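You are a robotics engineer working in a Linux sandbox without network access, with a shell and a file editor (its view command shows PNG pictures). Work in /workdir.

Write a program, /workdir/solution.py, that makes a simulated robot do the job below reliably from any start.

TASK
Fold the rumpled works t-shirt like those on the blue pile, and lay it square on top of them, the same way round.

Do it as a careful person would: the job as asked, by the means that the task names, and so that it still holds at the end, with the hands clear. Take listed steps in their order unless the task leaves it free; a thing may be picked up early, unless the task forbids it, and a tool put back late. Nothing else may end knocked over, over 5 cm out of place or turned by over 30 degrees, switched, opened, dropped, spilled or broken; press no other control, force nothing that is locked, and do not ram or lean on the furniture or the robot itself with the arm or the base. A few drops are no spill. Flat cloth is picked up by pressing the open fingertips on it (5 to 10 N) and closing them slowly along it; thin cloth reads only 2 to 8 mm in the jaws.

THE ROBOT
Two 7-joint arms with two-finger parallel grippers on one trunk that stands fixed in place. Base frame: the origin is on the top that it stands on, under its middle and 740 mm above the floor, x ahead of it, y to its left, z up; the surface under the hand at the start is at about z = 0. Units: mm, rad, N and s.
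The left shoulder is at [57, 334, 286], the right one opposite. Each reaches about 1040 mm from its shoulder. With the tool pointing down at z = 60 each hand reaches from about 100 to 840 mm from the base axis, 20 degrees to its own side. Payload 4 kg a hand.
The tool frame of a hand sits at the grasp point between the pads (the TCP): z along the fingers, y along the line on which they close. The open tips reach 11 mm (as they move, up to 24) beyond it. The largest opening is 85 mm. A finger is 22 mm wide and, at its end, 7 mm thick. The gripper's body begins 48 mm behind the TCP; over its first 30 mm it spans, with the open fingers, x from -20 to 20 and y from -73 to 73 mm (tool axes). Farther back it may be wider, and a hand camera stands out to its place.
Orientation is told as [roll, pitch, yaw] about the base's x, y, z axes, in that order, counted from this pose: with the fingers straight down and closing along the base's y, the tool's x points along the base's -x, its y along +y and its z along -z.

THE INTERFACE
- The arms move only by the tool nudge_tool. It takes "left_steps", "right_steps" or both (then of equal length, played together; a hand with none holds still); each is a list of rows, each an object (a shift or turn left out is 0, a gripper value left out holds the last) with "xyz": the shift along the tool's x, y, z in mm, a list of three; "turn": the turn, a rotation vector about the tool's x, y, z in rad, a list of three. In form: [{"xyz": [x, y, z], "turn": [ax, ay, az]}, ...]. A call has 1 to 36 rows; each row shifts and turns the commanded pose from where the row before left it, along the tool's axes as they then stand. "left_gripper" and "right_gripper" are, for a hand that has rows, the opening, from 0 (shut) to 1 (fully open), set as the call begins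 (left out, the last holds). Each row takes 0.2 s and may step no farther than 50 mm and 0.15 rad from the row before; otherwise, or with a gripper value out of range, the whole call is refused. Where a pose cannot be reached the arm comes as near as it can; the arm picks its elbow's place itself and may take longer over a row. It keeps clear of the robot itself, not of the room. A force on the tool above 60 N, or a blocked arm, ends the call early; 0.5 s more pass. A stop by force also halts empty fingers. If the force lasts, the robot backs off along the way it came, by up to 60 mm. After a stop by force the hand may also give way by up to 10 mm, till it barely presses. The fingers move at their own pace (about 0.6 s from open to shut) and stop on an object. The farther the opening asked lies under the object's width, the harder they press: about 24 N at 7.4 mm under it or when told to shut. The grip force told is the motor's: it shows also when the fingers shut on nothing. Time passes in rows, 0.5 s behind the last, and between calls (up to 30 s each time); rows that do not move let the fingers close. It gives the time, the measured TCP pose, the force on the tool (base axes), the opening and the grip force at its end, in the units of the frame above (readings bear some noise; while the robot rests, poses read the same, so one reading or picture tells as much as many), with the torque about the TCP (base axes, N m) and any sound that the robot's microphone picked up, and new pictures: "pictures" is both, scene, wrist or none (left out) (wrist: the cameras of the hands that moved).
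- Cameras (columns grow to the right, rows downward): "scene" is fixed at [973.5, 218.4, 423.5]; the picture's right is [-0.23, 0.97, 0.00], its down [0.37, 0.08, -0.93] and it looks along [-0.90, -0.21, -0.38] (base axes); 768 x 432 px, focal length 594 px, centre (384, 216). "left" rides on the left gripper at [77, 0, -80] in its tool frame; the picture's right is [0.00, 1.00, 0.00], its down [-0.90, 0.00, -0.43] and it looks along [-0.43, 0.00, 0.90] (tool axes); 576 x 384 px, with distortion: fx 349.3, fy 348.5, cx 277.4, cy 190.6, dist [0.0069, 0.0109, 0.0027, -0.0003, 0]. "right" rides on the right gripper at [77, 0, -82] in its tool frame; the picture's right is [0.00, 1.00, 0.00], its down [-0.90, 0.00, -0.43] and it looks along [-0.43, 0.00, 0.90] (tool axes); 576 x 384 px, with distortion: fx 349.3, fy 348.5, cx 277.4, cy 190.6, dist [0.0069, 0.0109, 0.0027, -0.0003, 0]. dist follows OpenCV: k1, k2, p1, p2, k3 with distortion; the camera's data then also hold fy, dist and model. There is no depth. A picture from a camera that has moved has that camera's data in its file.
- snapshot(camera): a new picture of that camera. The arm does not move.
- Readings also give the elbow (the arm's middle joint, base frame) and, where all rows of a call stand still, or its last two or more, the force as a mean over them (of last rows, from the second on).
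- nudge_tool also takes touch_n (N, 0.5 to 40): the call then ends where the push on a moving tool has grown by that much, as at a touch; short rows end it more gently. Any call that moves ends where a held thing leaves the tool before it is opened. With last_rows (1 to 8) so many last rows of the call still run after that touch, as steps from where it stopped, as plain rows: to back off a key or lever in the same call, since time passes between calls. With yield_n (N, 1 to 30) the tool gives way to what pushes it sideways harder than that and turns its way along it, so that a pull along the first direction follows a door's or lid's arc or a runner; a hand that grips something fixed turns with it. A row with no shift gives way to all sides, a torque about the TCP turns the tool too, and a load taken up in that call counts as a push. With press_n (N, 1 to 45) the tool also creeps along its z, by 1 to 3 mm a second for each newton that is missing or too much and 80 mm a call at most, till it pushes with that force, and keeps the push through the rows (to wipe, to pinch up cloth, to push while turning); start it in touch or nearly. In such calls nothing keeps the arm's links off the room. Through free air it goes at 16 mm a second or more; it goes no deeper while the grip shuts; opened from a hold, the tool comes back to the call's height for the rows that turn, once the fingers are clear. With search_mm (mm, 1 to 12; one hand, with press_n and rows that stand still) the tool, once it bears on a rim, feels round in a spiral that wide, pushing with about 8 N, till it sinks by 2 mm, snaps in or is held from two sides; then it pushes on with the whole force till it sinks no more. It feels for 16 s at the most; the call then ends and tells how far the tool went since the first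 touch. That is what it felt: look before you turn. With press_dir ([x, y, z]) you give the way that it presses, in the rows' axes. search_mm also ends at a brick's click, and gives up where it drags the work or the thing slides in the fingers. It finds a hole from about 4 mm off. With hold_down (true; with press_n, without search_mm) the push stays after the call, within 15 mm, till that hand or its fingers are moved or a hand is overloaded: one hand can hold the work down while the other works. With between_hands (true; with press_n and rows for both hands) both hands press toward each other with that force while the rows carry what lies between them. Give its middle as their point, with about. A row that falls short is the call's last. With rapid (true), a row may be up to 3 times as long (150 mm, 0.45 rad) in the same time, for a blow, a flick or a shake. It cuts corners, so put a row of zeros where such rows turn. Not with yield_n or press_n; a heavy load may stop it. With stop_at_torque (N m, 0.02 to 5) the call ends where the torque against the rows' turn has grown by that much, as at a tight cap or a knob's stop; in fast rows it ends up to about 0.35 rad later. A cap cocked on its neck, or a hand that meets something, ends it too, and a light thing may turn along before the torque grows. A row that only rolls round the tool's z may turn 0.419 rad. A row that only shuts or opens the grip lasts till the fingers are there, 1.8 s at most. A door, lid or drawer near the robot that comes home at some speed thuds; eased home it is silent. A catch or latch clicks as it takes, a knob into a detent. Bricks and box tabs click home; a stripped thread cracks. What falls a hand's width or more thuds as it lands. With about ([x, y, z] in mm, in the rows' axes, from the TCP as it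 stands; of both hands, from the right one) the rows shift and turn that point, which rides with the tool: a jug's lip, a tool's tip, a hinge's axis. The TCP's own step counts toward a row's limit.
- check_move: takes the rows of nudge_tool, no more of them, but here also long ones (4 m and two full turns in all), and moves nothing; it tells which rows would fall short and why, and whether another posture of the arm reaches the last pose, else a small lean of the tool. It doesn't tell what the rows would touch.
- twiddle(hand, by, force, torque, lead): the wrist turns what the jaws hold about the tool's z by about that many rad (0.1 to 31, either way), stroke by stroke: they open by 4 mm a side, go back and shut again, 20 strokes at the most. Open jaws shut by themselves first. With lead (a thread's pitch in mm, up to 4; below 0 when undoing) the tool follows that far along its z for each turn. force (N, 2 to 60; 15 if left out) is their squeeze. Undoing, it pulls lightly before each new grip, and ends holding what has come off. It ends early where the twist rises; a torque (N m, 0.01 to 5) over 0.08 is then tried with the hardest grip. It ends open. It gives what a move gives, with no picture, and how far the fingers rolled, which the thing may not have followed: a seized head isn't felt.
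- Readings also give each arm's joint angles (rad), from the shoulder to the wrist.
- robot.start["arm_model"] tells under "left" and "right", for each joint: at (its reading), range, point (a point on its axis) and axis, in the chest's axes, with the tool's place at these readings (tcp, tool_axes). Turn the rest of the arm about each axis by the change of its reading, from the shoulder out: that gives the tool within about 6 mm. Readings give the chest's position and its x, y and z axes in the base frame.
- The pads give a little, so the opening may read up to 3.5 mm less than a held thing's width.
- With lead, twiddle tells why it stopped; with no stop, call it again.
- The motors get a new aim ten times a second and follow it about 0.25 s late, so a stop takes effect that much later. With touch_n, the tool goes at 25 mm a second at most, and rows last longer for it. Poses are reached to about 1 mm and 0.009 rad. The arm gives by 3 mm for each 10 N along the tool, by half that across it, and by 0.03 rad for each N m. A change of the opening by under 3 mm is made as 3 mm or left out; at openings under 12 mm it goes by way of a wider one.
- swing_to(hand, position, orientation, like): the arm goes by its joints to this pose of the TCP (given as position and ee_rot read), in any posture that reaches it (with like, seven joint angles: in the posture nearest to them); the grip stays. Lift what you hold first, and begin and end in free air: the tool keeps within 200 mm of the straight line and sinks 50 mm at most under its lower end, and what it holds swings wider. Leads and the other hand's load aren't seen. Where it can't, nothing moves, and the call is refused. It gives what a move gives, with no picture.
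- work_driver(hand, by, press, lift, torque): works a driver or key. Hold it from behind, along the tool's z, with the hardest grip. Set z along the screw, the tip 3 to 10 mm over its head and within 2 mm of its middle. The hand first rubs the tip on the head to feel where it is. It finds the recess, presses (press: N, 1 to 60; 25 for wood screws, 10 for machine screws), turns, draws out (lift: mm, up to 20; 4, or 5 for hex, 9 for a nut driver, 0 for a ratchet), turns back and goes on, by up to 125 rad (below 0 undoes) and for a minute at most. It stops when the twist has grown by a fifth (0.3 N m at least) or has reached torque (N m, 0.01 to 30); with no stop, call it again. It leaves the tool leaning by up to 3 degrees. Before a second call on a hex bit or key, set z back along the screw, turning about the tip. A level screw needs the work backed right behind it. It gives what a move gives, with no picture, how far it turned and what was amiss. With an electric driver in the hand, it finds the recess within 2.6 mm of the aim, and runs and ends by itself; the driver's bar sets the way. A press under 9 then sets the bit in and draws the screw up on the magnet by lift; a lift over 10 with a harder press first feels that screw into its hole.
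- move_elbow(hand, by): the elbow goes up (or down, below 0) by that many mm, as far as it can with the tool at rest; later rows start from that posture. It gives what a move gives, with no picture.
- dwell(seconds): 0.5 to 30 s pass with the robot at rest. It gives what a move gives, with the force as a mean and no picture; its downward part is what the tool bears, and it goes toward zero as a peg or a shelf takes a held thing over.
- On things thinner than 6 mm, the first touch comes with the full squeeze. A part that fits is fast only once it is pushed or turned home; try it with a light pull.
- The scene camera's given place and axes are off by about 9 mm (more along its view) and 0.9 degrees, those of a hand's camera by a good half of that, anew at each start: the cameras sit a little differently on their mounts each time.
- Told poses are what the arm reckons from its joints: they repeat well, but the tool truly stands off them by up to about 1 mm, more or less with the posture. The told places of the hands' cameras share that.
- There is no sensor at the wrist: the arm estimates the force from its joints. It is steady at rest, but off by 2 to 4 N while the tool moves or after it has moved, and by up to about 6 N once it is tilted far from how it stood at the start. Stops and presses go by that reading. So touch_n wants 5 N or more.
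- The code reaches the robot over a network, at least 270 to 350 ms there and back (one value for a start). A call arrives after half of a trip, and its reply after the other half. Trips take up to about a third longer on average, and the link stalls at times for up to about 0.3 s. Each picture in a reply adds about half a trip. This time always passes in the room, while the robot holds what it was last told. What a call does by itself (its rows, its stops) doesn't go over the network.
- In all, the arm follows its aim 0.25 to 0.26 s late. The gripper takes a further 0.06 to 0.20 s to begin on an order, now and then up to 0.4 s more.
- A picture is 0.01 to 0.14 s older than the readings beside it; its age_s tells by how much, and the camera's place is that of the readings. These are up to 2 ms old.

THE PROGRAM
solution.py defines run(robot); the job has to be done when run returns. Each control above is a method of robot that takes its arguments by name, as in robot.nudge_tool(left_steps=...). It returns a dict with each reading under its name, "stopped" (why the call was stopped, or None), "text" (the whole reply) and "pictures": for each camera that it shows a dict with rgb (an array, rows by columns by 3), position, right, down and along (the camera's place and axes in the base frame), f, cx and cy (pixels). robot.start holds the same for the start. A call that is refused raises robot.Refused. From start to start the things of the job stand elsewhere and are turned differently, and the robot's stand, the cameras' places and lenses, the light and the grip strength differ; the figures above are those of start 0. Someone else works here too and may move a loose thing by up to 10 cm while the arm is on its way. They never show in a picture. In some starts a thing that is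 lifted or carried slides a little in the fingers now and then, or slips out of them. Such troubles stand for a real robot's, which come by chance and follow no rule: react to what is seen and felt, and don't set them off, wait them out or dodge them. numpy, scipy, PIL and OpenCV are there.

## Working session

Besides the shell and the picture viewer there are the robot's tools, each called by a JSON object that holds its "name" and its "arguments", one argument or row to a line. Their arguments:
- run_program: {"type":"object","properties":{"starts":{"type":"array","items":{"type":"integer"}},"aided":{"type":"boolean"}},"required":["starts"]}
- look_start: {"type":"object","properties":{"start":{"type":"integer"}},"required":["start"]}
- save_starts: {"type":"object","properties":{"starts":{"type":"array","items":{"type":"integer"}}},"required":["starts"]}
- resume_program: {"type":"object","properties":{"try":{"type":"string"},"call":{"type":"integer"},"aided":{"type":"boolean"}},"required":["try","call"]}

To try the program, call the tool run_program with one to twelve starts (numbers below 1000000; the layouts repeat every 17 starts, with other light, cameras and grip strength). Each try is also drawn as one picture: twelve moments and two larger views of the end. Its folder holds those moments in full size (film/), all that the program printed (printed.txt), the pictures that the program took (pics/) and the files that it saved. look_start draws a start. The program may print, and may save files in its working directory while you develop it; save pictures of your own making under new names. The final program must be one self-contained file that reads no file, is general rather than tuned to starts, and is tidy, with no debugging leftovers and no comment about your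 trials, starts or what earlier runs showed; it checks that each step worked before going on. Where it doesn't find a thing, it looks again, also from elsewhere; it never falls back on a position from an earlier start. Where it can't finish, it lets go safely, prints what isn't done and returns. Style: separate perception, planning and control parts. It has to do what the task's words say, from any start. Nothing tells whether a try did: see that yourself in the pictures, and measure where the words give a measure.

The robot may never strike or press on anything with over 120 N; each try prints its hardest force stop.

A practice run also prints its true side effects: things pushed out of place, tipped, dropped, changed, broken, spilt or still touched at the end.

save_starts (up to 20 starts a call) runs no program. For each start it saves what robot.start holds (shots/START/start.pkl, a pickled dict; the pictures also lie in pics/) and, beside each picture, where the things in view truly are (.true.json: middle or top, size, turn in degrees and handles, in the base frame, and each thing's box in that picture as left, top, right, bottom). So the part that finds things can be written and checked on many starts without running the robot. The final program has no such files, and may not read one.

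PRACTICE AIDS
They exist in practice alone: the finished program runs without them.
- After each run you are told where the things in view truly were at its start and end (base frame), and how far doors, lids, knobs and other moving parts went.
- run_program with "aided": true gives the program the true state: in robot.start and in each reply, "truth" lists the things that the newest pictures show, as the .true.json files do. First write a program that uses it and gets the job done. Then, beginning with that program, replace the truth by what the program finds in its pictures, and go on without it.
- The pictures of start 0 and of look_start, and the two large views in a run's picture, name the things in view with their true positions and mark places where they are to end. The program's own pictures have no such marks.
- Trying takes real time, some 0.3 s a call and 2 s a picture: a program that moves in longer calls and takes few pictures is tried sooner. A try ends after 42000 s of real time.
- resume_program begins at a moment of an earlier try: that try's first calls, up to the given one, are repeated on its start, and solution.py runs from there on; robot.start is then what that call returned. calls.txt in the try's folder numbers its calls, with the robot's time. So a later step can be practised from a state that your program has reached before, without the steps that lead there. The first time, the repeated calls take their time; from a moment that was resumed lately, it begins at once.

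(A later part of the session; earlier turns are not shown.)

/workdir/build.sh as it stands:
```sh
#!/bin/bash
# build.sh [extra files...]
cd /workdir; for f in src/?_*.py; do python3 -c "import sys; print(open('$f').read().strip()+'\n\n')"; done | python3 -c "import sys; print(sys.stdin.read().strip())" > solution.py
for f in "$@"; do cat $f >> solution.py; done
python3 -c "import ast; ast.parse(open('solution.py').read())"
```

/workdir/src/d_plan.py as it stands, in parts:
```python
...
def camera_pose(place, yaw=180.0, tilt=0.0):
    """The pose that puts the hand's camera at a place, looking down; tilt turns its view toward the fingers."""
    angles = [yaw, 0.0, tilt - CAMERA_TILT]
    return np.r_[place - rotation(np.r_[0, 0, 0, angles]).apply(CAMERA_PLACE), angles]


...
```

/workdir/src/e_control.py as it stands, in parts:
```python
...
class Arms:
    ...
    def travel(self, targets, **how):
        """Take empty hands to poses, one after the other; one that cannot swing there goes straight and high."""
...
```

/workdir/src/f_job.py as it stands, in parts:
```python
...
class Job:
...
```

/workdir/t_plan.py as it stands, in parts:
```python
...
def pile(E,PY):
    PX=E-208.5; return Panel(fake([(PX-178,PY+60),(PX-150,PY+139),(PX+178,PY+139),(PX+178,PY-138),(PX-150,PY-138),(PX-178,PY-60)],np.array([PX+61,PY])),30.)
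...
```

View /workdir/tmp/m.png

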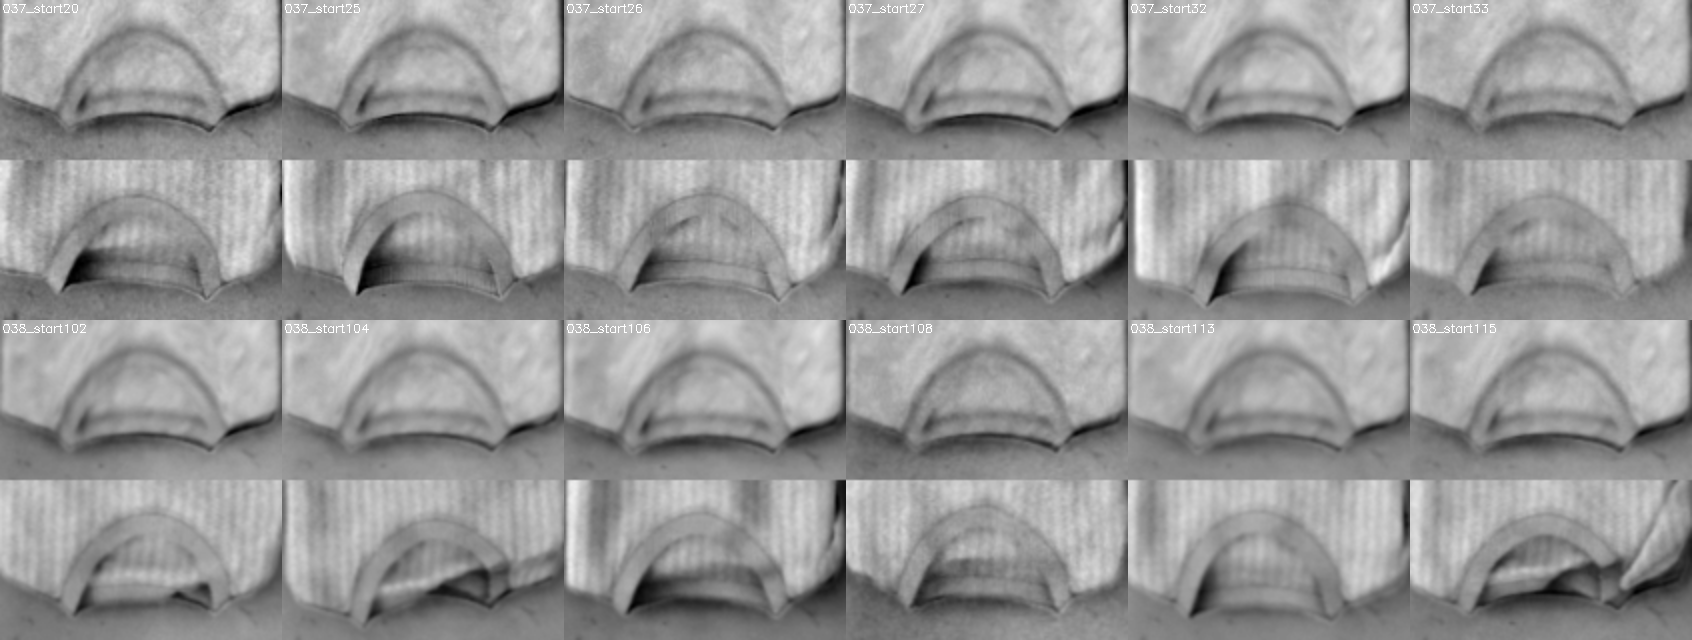

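```bash
cd /workdir && cat > var.py <<'EOF'

VARIANTS={}
_insp0=Job.inspect
def _insp(s):
    try: _insp0(s)
    finally:
        m=s.pile.outline.middle
        s.arms.travel({'right':camera_pose(np.array([m[0],m[1]-480,230.]),90,60)},opening={'right':85},pictures=True)
Job.inspect=_insp
EOF
./build.sh && python3 replay.py | grep -i "done\|error" ; ./build.sh dev.py var.py
```

```text
Done: the shirt lies folded on the pile.
Not done: the shirt is not neatly folded on the pile; the corners of the hem do not show.
Not done: the shirt is not neatly folded on the pile; an arm was held up while it laid the shirt down.
```

{"name": "run_program", "arguments": {
  "starts": [102,104,115,119,121,132],
  "aided": true
}}

```text
start 102: the program ran to its end; ended at 198 s after 65 calls; force stops 0; side effects: none; picture: runs/039_start102/film.png
truly, at the start (base frame, mm): works t-shirt middle [460.0, 43.0, 12.0], its own corners (two of the hem, then the upper outer ends) [[426.0, 261.0, 2.0], [362.0, -232.0, 2.0], [508.0, 23.0, 34.0], [608.0, 26.0, 28.0]], the middle of its top edge [281.0, 155.0, 2.0], 37% lying open; folded works t-shirt middle [477.0, 524.0, 29.0], turned 91.0 degrees; folded works t-shirt middle [459.0, 519.0, 9.0], turned 89.0 degrees
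truly, at the end (base frame, mm): works t-shirt middle [491.0, 527.0, 52.0], its own corners (two of the hem, then the upper outer ends) [[363.0, 526.0, 41.0], [365.0, 550.0, 43.0], [433.0, 491.0, 40.0], [457.0, 563.0, 47.0]], the middle of its top edge [296.0, 517.0, 41.0], 28% lying open; folded works t-shirt middle [476.0, 524.0, 29.0], turned 91.0 degrees; folded works t-shirt middle [459.0, 519.0, 9.0], turned 89.0 degrees
Done: the shirt lies folded on the pile.

start 104: the program ran to its end; ended at 196 s after 62 calls; force stops 0; side effects: none; picture: runs/039_start104/film.png
truly, at the start (base frame, mm): works t-shirt middle [434.0, -26.0, 12.0], its own corners (two of the hem, then the upper outer ends) [[326.0, 166.0, 2.0], [437.0, -319.0, 2.0], [486.0, -29.0, 34.0], [579.0, 8.0, 28.0]], the middle of its top edge [227.0, 16.0, 2.0], 37% lying open; folded works t-shirt middle [476.0, 424.0, 29.0], turned 91.0 degrees; folded works t-shirt middle [459.0, 419.0, 9.0], turned 89.0 degrees
truly, at the end (base frame, mm): works t-shirt middle [487.0, 426.0, 53.0], its own corners (two of the hem, then the upper outer ends) [[370.0, 421.0, 41.0], [350.0, 460.0, 41.0], [420.0, 385.0, 40.0], [444.0, 452.0, 55.0]], the middle of its top edge [289.0, 411.0, 40.0], 28% lying open; folded works t-shirt middle [476.0, 424.0, 29.0], turned 91.0 degrees; folded works t-shirt middle [459.0, 419.0, 9.0], turned 89.0 degrees
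Done: the shirt lies folded on the pile.

start 115: the program ran to its end; ended at 197 s after 62 calls; force stops 0; side effects: none; picture: runs/039_start115/film.png
truly, at the start (base frame, mm): works t-shirt middle [370.0, 29.0, 12.0], its own corners (two of the hem, then the upper outer ends) [[242.0, 209.0, 2.0], [405.0, -261.0, 2.0], [421.0, 32.0, 34.0], [510.0, 79.0, 28.0]], the middle of its top edge [160.0, 49.0, 2.0], 37% lying open; folded works t-shirt middle [426.0, 474.0, 29.0], turned 91.0 degrees; folded works t-shirt middle [409.0, 469.0, 9.0], turned 89.0 degrees
truly, at the end (base frame, mm): works t-shirt middle [442.0, 471.0, 51.0], its own corners (two of the hem, then the upper outer ends) [[314.0, 468.0, 41.0], [310.0, 533.0, 41.0], [386.0, 444.0, 40.0], [389.0, 500.0, 44.0]], the middle of its top edge [246.0, 447.0, 41.0], 30% lying open; folded works t-shirt middle [426.0, 474.0, 29.0], turned 91.0 degrees; folded works t-shirt middle [409.0, 469.0, 9.0], turned 89.0 degrees
Done: the shirt lies folded on the pile.

start 119: the program ran to its end; ended at 203 s after 65 calls; force stops 0; side effects: none; picture: runs/039_start119/film.png
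truly, at the start (base frame, mm): works t-shirt middle [460.0, 43.0, 12.0], its own corners (two of the hem, then the upper outer ends) [[426.0, 261.0, 2.0], [362.0, -232.0, 2.0], [508.0, 23.0, 34.0], [608.0, 26.0, 28.0]], the middle of its top edge [281.0, 155.0, 2.0], 37% lying open; folded works t-shirt middle [477.0, 524.0, 29.0], turned 91.0 degrees; folded works t-shirt middle [459.0, 519.0, 9.0], turned 89.0 degrees
truly, at the end (base frame, mm): works t-shirt middle [490.0, 524.0, 52.0], its own corners (two of the hem, then the upper outer ends) [[360.0, 530.0, 41.0], [335.0, 582.0, 41.0], [449.0, 488.0, 40.0], [456.0, 548.0, 53.0]], the middle of its top edge [301.0, 520.0, 41.0], 27% lying open; folded works t-shirt middle [476.0, 524.0, 29.0], turned 91.0 degrees; folded works t-shirt middle [459.0, 518.0, 9.0], turned 89.0 degrees
Done: the shirt lies folded on the pile.

start 121: the program ran to its end; ended at 195 s after 62 calls; force stops 0; side effects: none; picture: runs/039_start121/film.png
truly, at the start (base frame, mm): works t-shirt middle [434.0, -26.0, 12.0], its own corners (two of the hem, then the upper outer ends) [[326.0, 166.0, 2.0], [437.0, -319.0, 2.0], [486.0, -29.0, 34.0], [579.0, 8.0, 28.0]], the middle of its top edge [227.0, 16.0, 2.0], 37% lying open; folded works t-shirt middle [476.0, 424.0, 29.0], turned 91.0 degrees; folded works t-shirt middle [459.0, 419.0, 9.0], turned 89.0 degrees
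truly, at the end (base frame, mm): works t-shirt middle [492.0, 423.0, 51.0], its own corners (two of the hem, then the upper outer ends) [[361.0, 417.0, 41.0], [344.0, 462.0, 41.0], [452.0, 375.0, 40.0], [435.0, 438.0, 45.0]], the middle of its top edge [303.0, 426.0, 41.0], 28% lying open; folded works t-shirt middle [476.0, 424.0, 29.0], turned 91.0 degrees; folded works t-shirt middle [459.0, 419.0, 9.0], turned 89.0 degrees
Done: the shirt lies folded on the pile.

start 132: the program ran to its end; ended at 204 s after 62 calls; force stops 0; side effects: none; picture: runs/039_start132/film.png
truly, at the start (base frame, mm): works t-shirt middle [370.0, 29.0, 12.0], its own corners (two of the hem, then the upper outer ends) [[242.0, 209.0, 2.0], [405.0, -261.0, 2.0], [421.0, 32.0, 34.0], [510.0, 79.0, 28.0]], the middle of its top edge [160.0, 49.0, 2.0], 37% lying open; folded works t-shirt middle [426.0, 474.0, 29.0], turned 91.0 degrees; folded works t-shirt middle [409.0, 469.0, 9.0], turned 89.0 degrees
truly, at the end (base frame, mm): works t-shirt middle [441.0, 474.0, 53.0], its own corners (two of the hem, then the upper outer ends) [[304.0, 452.0, 41.0], [289.0, 521.0, 43.0], [403.0, 432.0, 40.0], [413.0, 496.0, 49.0]], the middle of its top edge [257.0, 475.0, 41.0], 27% lying open; folded works t-shirt middle [426.0, 474.0, 29.0], turned 91.0 degrees; folded works t-shirt middle [409.0, 469.0, 9.0], turned 89.0 degrees
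Done: the shirt lies folded on the pile.
```

```bash
cd /workdir && ls runs | tail -12 && time python3 ev.py 039
```

```text
038_start102
038_start104
038_start106
038_start108
038_start113
038_start115
039_start102
039_start104
039_start115
039_start119
039_start121
039_start132
039_start102 z30 | open L377 232..244 | turned L379 104..114 || L+2(+3) R-6(-3) far-3(+8) collar+16 logo[-15   1] []
039_start104 z30 | open L377 227..249 | turned L383 108..130 || L+0(+2) R-5(-1) far+0(+7) collar+16 logo[-7 -4] []
039_start115 z30 | open L372 241..252 | turned L377 117..125 || L+2(+5) R+2(+11) far+2(+8) collar+16 logo[-12 -23] []
039_start119 z30 | open L363 222..255 | turned L367 108..121 || L+0(+1) R-4(+0) far-3(+3) collar+8 logo[-3 -2] []
039_start121 z33 | open L365 232..250 | turned L369 110..118 || L+4(+6) R-5(+3) far-2(+2) collar+7 logo[-4  1] []
039_start132 z33 | open L358 229..245 | turned L359 106..120 || L+1(+4) R-4(+2) far-3(+7) collar+3 logo[0 0] []
real	0m14.632s
user	0m27.756s
sys	0m0.798s
```

```bash
cd /workdir && wc -l src/* && cat build.sh && cat src/f_job*
```

```text
   51 src/a_head.py
  104 src/b_camera.py
  210 src/c_find.py
  340 src/d_plan.py
  150 src/e_control.py
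  177 src/f_job.py
 1032 total
#!/bin/bash
# build.sh [extra files...]
cd /workdir; for f in src/?_*.py; do python3 -c "import sys; print(open('$f').read().strip()+'\n\n')"; done | python3 -c "import sys; print(sys.stdin.read().strip())" > solution.py
for f in "$@"; do cat $f >> solution.py; done
python3 -c "import ast; ast.parse(open('solution.py').read())"

# ======================================================================================
# The job
# ======================================================================================

ATTEMPTS = 3
OPEN = dict.fromkeys(HANDS, FULL_OPENING)
SURVEY_Y = {"left": 360.0, "right": -80.0}
SURVEY = ((400, 470, 270, 0), (540, 470, 180, CAMERA_TILT), (400, 470, 90, 0), (340, 685, 180, 0))  # x, z, yaw, tilt
SEARCH = {"left": ((430, 450), (430, 600), (520, 300), (330, 300)),     # places to look at on each hand's side
          "right": ((400, 0), (400, -200), (520, -80), (330, -80))}
ASIDE = ((0, 0), (0, 0), (50, -60), (-30, 60))      # shifts of the camera, look after look


class Job:
    def __init__(self, robot):
        self.arms = Arms(robot)
        self.mount = {}
        self.pile = None
        self.shirt_middle = np.array(SEARCH["right"][0], float)

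    def view(self, hand):
        return View(self.arms.reply["pictures"][hand], self.mount[hand])

    def survey(self):
        """Look round with both hands, set their cameras right and find the pile."""
        pictures = {hand: [self.arms.reply["pictures"][hand]] for hand in HANDS}
        for hand in HANDS:
            self.arms.swing(hand, pose_at([400, 330 * SIDE[hand]], 400 - TIP))
        for x, z, yaw, tilt in SURVEY:
            poses = {hand: [camera_pose(np.array([x, SURVEY_Y[hand], z]), yaw, tilt)] for hand in HANDS}
            self.arms.move(poses, rest=1, opening=OPEN, pictures=True)
            for hand in HANDS:
                pictures[hand].append(self.arms.reply["pictures"][hand])
        self.mount = {hand: calibrate(pictures[hand]) for hand in HANDS}
        outline = find_pile(self.view("left"), PILE_HEIGHT)
        for elsewhere in SEARCH["left"]:
            self.arms.travel({"left": viewpoint(elsewhere if outline is None else outline.middle)}, pictures=True)
            outline = find_pile(self.view("left"), PILE_HEIGHT)
            if outline is not None and outline.whole:
                others = [View(picture, self.mount["left"]) for picture in pictures["left"][1:]]
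                z = surface_height(self.view("left"), others, outline)
                self.pile = Panel(find_pile(self.view("left"), z) or outline, z)
                return
        raise Unfinished("the pile of folded shirts was not found")

    def cloth_on_table(self, z):
        outlines = find_outlines(self.view("right"), z, without=self.pile.footprint(12))
        return outlines[0] if outlines else None

    def seek(self, z, make_out):
        """Look at the shirt, also from elsewhere, till it can be made out; the pile is measured anew meanwhile."""
        trouble = Unfinished("the shirt was not found")
        for aside, elsewhere in zip(ASIDE, SEARCH["right"][1:] + SEARCH["right"][:1]):
            above = {"left": viewpoint(self.pile.outline.middle), "right": viewpoint(self.shirt_middle + aside)}
            self.arms.travel(above, opening=OPEN, pictures=True)
            pile = find_pile(self.view("left"), self.pile.z)
            if pile is not None and pile.whole:
                self.pile = Panel(pile, self.pile.z)
            outline = self.cloth_on_table(z)
            if outline is None:
                self.shirt_middle = np.array(elsewhere, float)
                continue
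            self.shirt_middle = (outline.points.min(0) + outline.points.max(0)) / 2
            if outline.whole or aside == ASIDE[-1]:
                try:
                    return make_out(outline)
                except Unfinished as failure:
                    trouble = failure
        raise trouble

    def seek_sheet(self):
        return self.seek(SHEET_HEIGHT, lambda outline: find_sheet(outline, self.pile))

    def take(self, grips, outline, z, height=100):
        """Pinch the cloth; False, with the hands open, if it has been moved or a hand came up empty."""
        above = {hand: grips[hand].above(hand, height) for hand in reversed(HANDS) if hand in grips}
        self.arms.travel(above, opening=dict.fromkeys(grips, FULL_OPENING), pictures=True)
        if not all(still_there(self.view(hand), outline, grip.point, z) for hand, grip in grips.items()):
            return False
        if self.arms.pinch(grips):
            return True
        self.arms.release(grips)
        return False

    def lay(self, lay):
        """Hang the pinched sheet up and lay it down; False if a hand lost it on the way up and it was put back."""
        hands = list(lay.down[0])
        back = {hand: raised(self.arms.pose[hand], 15)[None] for hand in hands}
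        for stage in lay.lift:
            held = self.arms.carry(stage, rest=3 if stage is lay.lift[-1] else 0, keeping=hands)
            done = 1 + self.arms.nearest_row(stage)
            back = {hand: np.vstack([stage[hand][:done][::-1], back[hand]]) for hand in hands}
            if not held:
                self.arms.carry(back)
                self.arms.release(hands)
                return False
        for stage in lay.down:
            if not self.arms.carry(stage):
                raise Unfinished("an arm was held up while it laid the shirt down")
        self.arms.release(hands, lay.away, lay.rise)
        return True

    def fold_in_half(self):
        """Free the hem, hang the shirt up by it and drape it; gives the half fold as it then lies."""
        for _ in range(2 * ATTEMPTS):
            outline, hem = self.seek(HEM_HEIGHT, lambda seen: (seen, find_hem(seen)))
            bunch = self.cloth_on_table(BUNCH_HEIGHT) or outline
            rim = find_neck(bunch, hem)
            if rim is not None:
                grips = neck_grip(rim, hem)
                lay = plan_neck(grips["right"], hem)
                if self.take(grips, bunch, BUNCH_HEIGHT, height=160):
                    self.lay(lay)
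                continue
            grips = hem_grips(hem)
            lay = plan_half_fold(grips, self.pile)
            if self.take(grips, outline, HEM_HEIGHT) and self.lay(lay):
                self.shirt_middle = np.mean([path[-1, :2] for path in lay.down[-1].values()], axis=0) + [100, 0]
                try:
                    return self.seek_sheet()
                except Unfinished as trouble:
                    print(f"Hanging the shirt up anew: {trouble}.")
        raise Unfinished("the shirt could not be folded in half")

    def fold_first_side(self, sheet):
        """Turn the left side over; gives the sheet as it then lies."""
        for _ in range(ATTEMPTS):
            if not side_is_open(sheet):
                break
            grips = side_grips(sheet, self.pile)
            lay = plan_first_side(sheet, grips, self.pile)
            if self.take(grips, sheet.outline, sheet.z):
                self.lay(lay)
            sheet = self.seek_sheet()
            if side_is_turned(sheet, self.pile):
                return sheet
        raise Unfinished("the first side could not be turned over straight")

    def lay_on_pile(self, sheet):
        """Pinch the crease, deeper if its inner layers were missed, and drape the shirt on the pile."""
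        for deeper, least in ((0, ALL_LAYERS), (12, ALL_LAYERS), (24, EMPTY), (24, EMPTY)):
            grips = crease_grips(sheet, self.pile, deeper, least)
            lay = plan_last_drape(sheet, grips, self.pile)
            if self.take(grips, sheet.outline, sheet.z) and self.lay(lay):
                return
            sheet = self.seek_sheet()
        raise Unfinished("the shirt could not be lifted onto the pile")

    def inspect(self):
        """See that the shirt has left the table and lies neatly on the pile."""
        for aside in ASIDE[1:]:
            above = {"right": viewpoint(self.shirt_middle), "left": viewpoint(self.pile.outline.middle + aside)}
            self.arms.travel(above, opening=OPEN, pictures=True)
            if self.cloth_on_table(SHEET_HEIGHT) is not None:
                raise Unfinished("the shirt lies beside the pile")
            flaws = find_flaws(self.view("left"), self.pile)
            if flaws:
                raise Unfinished("the shirt lies on the pile, but " + ", and ".join(flaws))
            if flaws is not None:
                return
        raise Unfinished("the shirt was laid on the pile, but could not be seen whole there")

    def do(self):
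        self.survey()
        self.lay_on_pile(self.fold_first_side(self.fold_in_half()))
        self.inspect()


def run(robot):
    job = Job(robot)
    try:
        job.do()
        print("Done: the shirt lies folded on the pile.")
    except (Unfinished, robot.Refused) as trouble:
        print(f"Not done: the shirt is not neatly folded on the pile; {trouble}.")
        job.arms.let_go()
```

View /workdir/tmp/m.png

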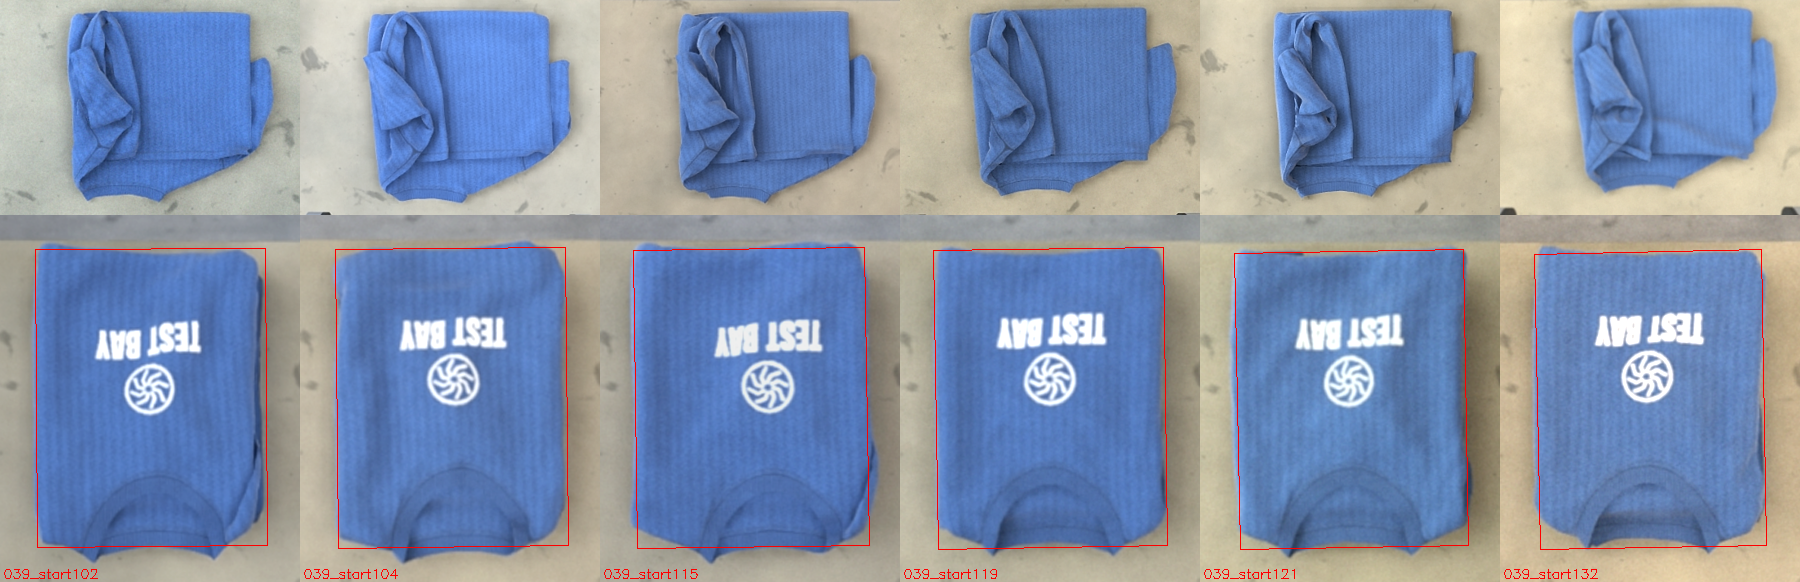

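```bash
cd /workdir && cat src/a_head.py src/b_camera.py src/c_find.py
```

```text
"""Fold the rumpled t-shirt like those on the blue pile and lay it square on top of them.

1. The bunched neck is lifted off the hem.
2. The shirt is hung up by the corners of its hem and draped into a half fold, face down.
3. Its left side is turned over onto its back.
4. Hung up by that crease, it is draped on the pile, which brings the face up and turns
   the other side under.

The hand cameras check each step before the next. Base frame throughout; mm, degrees, N and s.
"""
from dataclasses import dataclass
from itertools import combinations

import cv2
import numpy as np
from scipy.optimize import least_squares
from scipy.spatial.transform import Rotation

HANDS = ("left", "right")
SIDE = {"left": 1, "right": -1}
UP = np.array([0.0, 0.0, 1.0])

SHIRT_WIDTH = 492.0     # a works t-shirt spread flat, without its sleeves
SHIRT_LENGTH = 667.0
EDGE_TOLERANCE = 25.0
STICKS_OUT = 15.0


class Unfinished(Exception):
    """The job cannot be carried on; the text says why."""


def unit(vector):
    return np.asarray(vector, float) / np.linalg.norm(vector)


def bearing(vector):
    return float(np.degrees(np.arctan2(vector[1], vector[0])))


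def direction(angle):
    return np.array([np.cos(np.radians(angle)), np.sin(np.radians(angle))])


def leftward(vector):
    return np.array([-vector[1], vector[0]])


def at_height(point, z):
    return np.array([point[0], point[1], z], float)


# ======================================================================================
# Perception
# ======================================================================================

CELL = 2.0
MAP_X = np.arange(50.0, 800.0, CELL)
MAP_Y = np.arange(-640.0, 800.0, CELL)
MAP = np.stack(np.meshgrid(MAP_X, MAP_Y, indexing="ij"), -1)
BLUE = 0.14
HEM_HEIGHT, SHEET_HEIGHT, BUNCH_HEIGHT, PILE_HEIGHT = 3.0, 10.0, 25.0, 30.0     # of their outlines, roughly


def map_points(cells):
    """Base x, y of map cells given as (column, row)."""
    cells = np.reshape(cells, (-1, 2))
    return np.c_[MAP_X[0] + CELL * cells[:, 1], MAP_Y[0] + CELL * cells[:, 0]]


def blueness(rgb):
    rgb = rgb.astype(np.float32)
    return (rgb[..., 2] - rgb[..., 0]) / (rgb[..., 2] + rgb[..., 0] + 20)


class View:
    """A picture of a hand camera, with the error of the camera's mount taken out."""

    def __init__(self, picture, mount=np.zeros(6)):
        told = np.array([picture["right"], picture["down"], picture["along"]], float).T
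        self.picture = picture
        self.axes = told @ Rotation.from_rotvec(mount[:3]).as_matrix()
        self.origin = np.asarray(picture["position"], float) + told @ mount[3:]

    def overhead(self, z):
        """The picture thrown onto the map at height z, and the cells that it truly shows."""
        picture = self.picture
        local = (np.dstack([MAP, np.full(MAP.shape[:2], z)]) - self.origin) @ self.axes
        depth = np.maximum(local[..., 2], 1.0)
        x, y = np.clip(local[..., 0] / depth, -2, 2), np.clip(local[..., 1] / depth, -2, 2)
        k1, k2, p1, p2, k3 = picture.get("dist", np.zeros(5))
        r = x * x + y * y
        gain = 1 + r * (k1 + r * (k2 + r * k3))
        column = picture["cx"] + picture["f"] * (x * gain + 2 * p1 * x * y + p2 * (r + 2 * x * x))
        row = picture["cy"] + picture.get("fy", picture["f"]) * (y * gain + p1 * (r + 2 * y * y) + 2 * p2 * x * y)
        rows, columns = picture["rgb"].shape[:2]
        fingers = (y > 0.13) & (np.abs(x) > 0.27)
        seen = (column > 1) & (column < columns - 2) & (row > 1) & (row < rows - 2) & (r < 1.2) & ~fingers
        rgb = cv2.remap(picture["rgb"], column.astype(np.float32), row.astype(np.float32), cv2.INTER_LINEAR)
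        return rgb, seen


def detail(rgb):
    """Fine structure of a picture, freed of grain and of the light's slow changes."""
    grey = np.log(rgb.astype(np.float32).mean(2) + 10)
    return cv2.GaussianBlur(grey, (0, 0), 1.2) - cv2.GaussianBlur(grey, (0, 0), 6)


def shared_marks(first, second):
    """Marks found in both of two overhead pictures: their places in each, and if they are on cloth."""
    grey = [np.clip(128 + 500 * detail(rgb), 0, 255).astype(np.uint8) for rgb, _ in (first, second)]
    common = cv2.erode((first[1] & second[1]).astype(np.uint8), np.ones((25, 25), np.uint8))
    marks = cv2.goodFeaturesToTrack(grey[0], 150, 0.01, 8, mask=common, blockSize=7)
    if marks is None:
        return np.zeros((0, 2)), np.zeros((0, 2)), np.zeros(0, bool)
    flow = dict(winSize=(21, 21), maxLevel=2)
    there, found, _ = cv2.calcOpticalFlowPyrLK(grey[0], grey[1], marks, None, **flow)
    back, returned, _ = cv2.calcOpticalFlowPyrLK(grey[1], grey[0], there, None, **flow)
    good = (found & returned).ravel().astype(bool) & (np.linalg.norm(back - marks, axis=2).ravel() < 0.5)
    cloth = cv2.dilate((blueness(first[0]) > BLUE).astype(np.uint8), np.ones((31, 31), np.uint8))
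    cells = marks[good, 0].astype(int)
    return map_points(marks[good]), map_points(there[good]), cloth[cells[:, 1], cells[:, 0]] > 0


def calibrate(pictures):
    """The turn and shift of a camera on its mount that make its pictures agree with each other."""
    mount = np.zeros(6)
    spread = np.array([0.008] * 3 + [5.0] * 3)
    for softness in (3.0, 1.0, 1.0):
        views = [View(picture, mount) for picture in pictures]
        maps = [view.overhead(10.0) for view in views]
        pairs = []
        for i, j in combinations(range(len(views)), 2):
            here, there, on_cloth = shared_marks(maps[i], maps[j])
            rays = [(np.c_[points, np.full(len(points), 10.0)] - views[k].origin) @ views[k].axes
                    for k, points in ((i, here), (j, there))]
            pairs.append((i, j, rays, np.where(on_cloth, 20.0, 0.0), np.where(on_cloth, 20.0, 0.5)))

        def misfit(scaled):
            tried = [View(picture, scaled * spread) for picture in pictures]
            errors = [scaled]
            for i, j, rays, height, leeway in pairs:
                slopes, hits = [], []
                for view, local in zip((tried[i], tried[j]), rays):
                    ray = local @ view.axes.T
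                    slopes.append(ray[:, :2] / ray[:, 2:])
                    hits.append(view.origin[:2] + slopes[-1] * (height - view.origin[2])[:, None])
                gap, parallax = hits[0] - hits[1], (slopes[0] - slopes[1]) * leeway[:, None]
                lift = (gap * parallax).sum(1) / (1 + (parallax ** 2).sum(1))
                errors += [(gap - parallax * lift[:, None]).ravel(), lift]
            return np.concatenate(errors)

        mount = least_squares(misfit, mount / spread, loss="cauchy", f_scale=softness).x * spread
    return mount


class Outline:
    """The border of a patch of blue cloth on the map."""

    def __init__(self, mask, seen, rgb):
        border = max(cv2.findContours(mask, cv2.RETR_EXTERNAL, cv2.CHAIN_APPROX_NONE)[0], key=len)
        self.points = map_points(border)
        self.mask = cv2.fillPoly(np.zeros_like(mask), [border], 1) > 0
        self.area = self.mask.sum() * CELL ** 2
        self.middle = MAP[self.mask].mean(0)
        self.fullness = self.area / np.prod(cv2.minAreaRect(self.points.astype(np.float32))[1])
        self.whole = bool(seen[cv2.dilate(mask, np.ones((5, 5), np.uint8)) > 0].all())
        inner = cv2.erode(self.mask.astype(np.uint8), np.ones((9, 9), np.uint8)) > 0
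        red = rgb[..., 0].astype(float)
        white = MAP[inner & (blueness(rgb) < 1.5 * BLUE) & (red > 1.7 * np.median(red[self.mask]))]
        self.logo = white.mean(0) if len(white) > 200 else None


def find_outlines(view, z, without=None):
    """All patches of blue cloth large enough for a shirt, the largest first."""
    rgb, seen = view.overhead(z)
    blue = (blueness(cv2.GaussianBlur(rgb, (0, 0), 0.6)) > BLUE) & seen
    if without is not None:
        blue &= ~without
    count, labels, stats, _ = cv2.connectedComponentsWithStats(cv2.medianBlur(blue.astype(np.uint8), 3))
    large = [i for i in range(1, count) if stats[i, cv2.CC_STAT_AREA] * CELL ** 2 > 30000]
    return sorted((Outline((labels == i).astype(np.uint8), seen, rgb) for i in large), key=lambda o: -o.area)


def fit_line(points):
    """A point on the line through the points, its direction, and their scatter about it."""
    middle = points.mean(0)
    _, spread, axes = np.linalg.svd(points - middle, full_matrices=False)
    return middle, axes[0], spread[1] / np.sqrt(len(points))


class Panel:
    """A folded shirt with its collar toward the robot, in its own axes: along it and across, to the left."""

    def __init__(self, outline, z):
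        self.outline, self.z = outline, z
        self.axes = np.eye(2)
        for _ in range(3):
            along, across = self.local(outline.points).T
            far = across[along > along.max() - 50]
            rim = (along > along.max() - 50) & (np.abs(across - (far.min() + far.max()) / 2) < 0.38 * np.ptp(far))
            if rim.sum() < 10:
                raise Unfinished("the shirt shows no straight fold")
            line = fit_line(outline.points[rim])[1]
            self.axes = np.array([-leftward(line), line]) * np.sign(line[1])
        self.points = self.local(outline.points)
        self.heading = bearing(self.axes[0])
        self.fold = float(np.median(self.points[rim, 0]))
        self.collar = float(self.points[:, 0].min())
        self.length = self.fold - self.collar
        self.left, self.right = (self.edge(side, self.fold - 40, 15) for side in (1, -1))
        self.width = self.left - self.right
        tips = self.points[self.points[:, 0] < self.collar + 16, 1]
        self.neck = (tips.min() + tips.max()) / 2

    def local(self, points):
        return np.asarray(points) @ self.axes.T

    def place(self, along, across):
        return np.array([along, across]) @ self.axes

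    def edge(self, side, along, band=8.0):
        """How far the cloth reaches to the left (side 1) or right (-1), as a mean over a band."""
        reach = [np.max(side * self.points[np.abs(self.points[:, 0] - at) <= CELL, 1], initial=-np.inf)
                 for at in np.arange(along - band, along + band + 1, CELL)]
        if not np.isfinite(np.median(reach)):
            raise Unfinished("the shirt does not lie as a fold should")
        return side * float(np.median(reach))

    def reach(self, side):
        """How far the cloth reaches to one side of the neck, at places from the shoulder to the fold."""
        return np.array([side * (self.edge(side, along) - self.neck)
                         for along in np.arange(self.collar + 90, self.fold - 25, 20)])

    def footprint(self, margin):
        return cv2.distanceTransform((~self.outline.mask).astype(np.uint8), cv2.DIST_L2, 3) * CELL <= margin


def surface_height(main, others, outline):
    """The height at which the pictures agree best on what lies within an outline."""
    region = cv2.erode(outline.mask.astype(np.uint8), np.ones((31, 31), np.uint8)) > 0
    heights = np.arange(9.0, 100.0, 3.0)
    agreement = []
    for z in heights:
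        first = detail(main.overhead(z)[0])
        maps = [view.overhead(z) for view in others]
        agreement.append(sum(np.sum((first * detail(rgb))[region & seen]) for rgb, seen in maps))
    return float(heights[np.argmax(agreement)])


def find_pile(view, z):
    """The outline that is a square stack of folded shirts with the print up, or None."""
    stacks = [o for o in find_outlines(view, z) if o.fullness > 0.85 and o.logo is not None]
    return max(stacks, key=lambda o: o.fullness, default=None)


def find_sheet(outline, pile):
    """The shirt folded in half, as long as those on the pile and with its right side lying flat."""
    sheet = Panel(outline, SHEET_HEIGHT)
    if abs(sheet.length - pile.length - 5) > EDGE_TOLERANCE + 2 or abs(sheet.heading) > 12:
        raise Unfinished("the half fold is not square or not as long as the pile")
    if abs(sheet.neck - sheet.right - SHIRT_WIDTH / 2) > 45:
        raise Unfinished("the right side of the half fold does not lie flat")
    return sheet


def side_is_open(sheet):
    return sheet.reach(1)[1:].min() > SHIRT_WIDTH / 2 - 45


def side_is_turned(sheet, pile):
    return np.abs(sheet.reach(1) - (pile.width / 2 - 20)).max() < 40


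def find_flaws(view, pile):
    """What is amiss with the shirt on top, told from the pile as it was before; None if the stack isn't seen whole."""
    outlines = [o for o in find_outlines(view, pile.z + 18) if (o.mask & pile.outline.mask).any()]
    if not outlines or not outlines[0].whole:
        return None
    stack = outlines[0]
    along, across = pile.local(stack.points).T
    middle = (pile.left + pile.right) / 2
    flaws = []
    if stack.logo is None or abs(pile.local(stack.logo)[1] - middle) > EDGE_TOLERANCE:
        flaws.append("its front does not show in the middle on top")
    if pile.collar - along.min() > EDGE_TOLERANCE:
        flaws.append("its collar hangs over the pile")
    body = along > pile.collar + 50
    rims = {"left": (across - pile.left)[body], "right": (pile.right - across)[body], "far": along - pile.fold}
    for name, beyond in rims.items():
        if beyond.max() > EDGE_TOLERANCE:
            flaws.append(f"its {name} edge hangs over the pile by {beyond.max():.0f} mm")
        elif beyond.max() > -20 and beyond.max() - np.median(beyond[beyond > -20]) > STICKS_OUT:
            flaws.append(f"cloth sticks out of its {name} edge")
    return flaws


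@dataclass
class Hem:
    corners: dict           # hand -> the corner on its side
    across: np.ndarray      # from the right corner to the left one


def square_corners(outline):
    """Corners of an outline where two straight edges meet about squarely: (place, its two edges, fault)."""
    points, reach = outline.points, 22
    found = []
    for i in range(len(points)):
        ends = points[i - reach] - points[i], points[(i + reach) % len(points)] - points[i]
        if abs(ends[0] @ ends[1]) >= 0.5 * np.linalg.norm(ends[0]) * np.linalg.norm(ends[1]):
            continue
        lines = [fit_line(points[(i + sign * np.arange(4, reach + 1)) % len(points)]) for sign in (-1, 1)]
        edges = [line if line @ end > 0 else -line for (_, line, _), end in zip(lines, ends)]
        if abs(edges[0] @ edges[1]) > 0.55:
            continue
        place = lines[0][0] + edges[0] * np.linalg.solve(np.array(edges).T, lines[1][0] - lines[0][0])[0]
        inside = np.round((place + 12 * (edges[0] + edges[1]) - MAP[0, 0]) / CELL).astype(int)
        inside = np.clip(inside, 0, np.array(MAP.shape[:2]) - 1)
        if np.linalg.norm(place - points[i]) < 8 and outline.mask[tuple(inside)]:
            found.append((place, edges, lines[0][2] + lines[1][2] + 4 * abs(edges[0] @ edges[1])))
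    corners = []
    for corner in sorted(found, key=lambda c: c[2]):
        if all(np.linalg.norm(corner[0] - other[0]) > 25 for other in corners):
            corners.append(corner)
    return corners


def find_hem(outline):
    """The hem: two square corners a shirt's width apart whose edges point at each other."""
    best, least = None, 12.0
    for pair in combinations(square_corners(outline), 2):
        left, right = sorted(pair, key=lambda corner: -corner[0][1])
        width = np.linalg.norm(left[0] - right[0])
        across = (left[0] - right[0]) / width
        away = -leftward(across)
        fault = abs(width - SHIRT_WIDTH) / 10 + left[2] + right[2]
        for hand, (_, edges, _) in (("left", left), ("right", right)):
            rim, seam = sorted(edges, key=lambda edge: SIDE[hand] * edge @ across)
            fault += 6 * np.linalg.norm(SIDE[hand] * rim + across) + 3 * np.linalg.norm(seam - away)
        if fault < least:
            best, least = Hem({"left": left[0], "right": right[0]}, across), fault
    if best is None:
        raise Unfinished("the corners of the hem do not show")
    return best


def find_neck(outline, hem):
    """The left rim of the bunch that lies out over the hem, a little in from its tip; None if the hem is free."""
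    beyond = (outline.points - hem.corners["left"]) @ leftward(hem.across)
    if beyond.max() < 35:
        return None
    rim = outline.points[np.abs(beyond - max(beyond.max() - 50, 20)) < 6]
    return rim[np.argmax(rim @ hem.across)]


def still_there(view, outline, point, z):
    """Whether a close picture shows the cloth round a point where the outline has it."""
    rgb, seen = view.overhead(z)
    blue = blueness(rgb) > BLUE
    lit = rgb.mean(2) > 0.6 * np.median(rgb.mean(2)[seen])
    depth = [cv2.distanceTransform(m.astype(np.uint8), cv2.DIST_L2, 3) * CELL for m in (outline.mask, ~outline.mask)]
    close = seen & (np.linalg.norm(MAP - point, axis=2) < 70)
    wrong = (blue & (depth[1] > 14)) | (~blue & lit & (depth[0] > 14))
    return np.sum(wrong & close) < 0.06 * max(close.sum(), 1)
```

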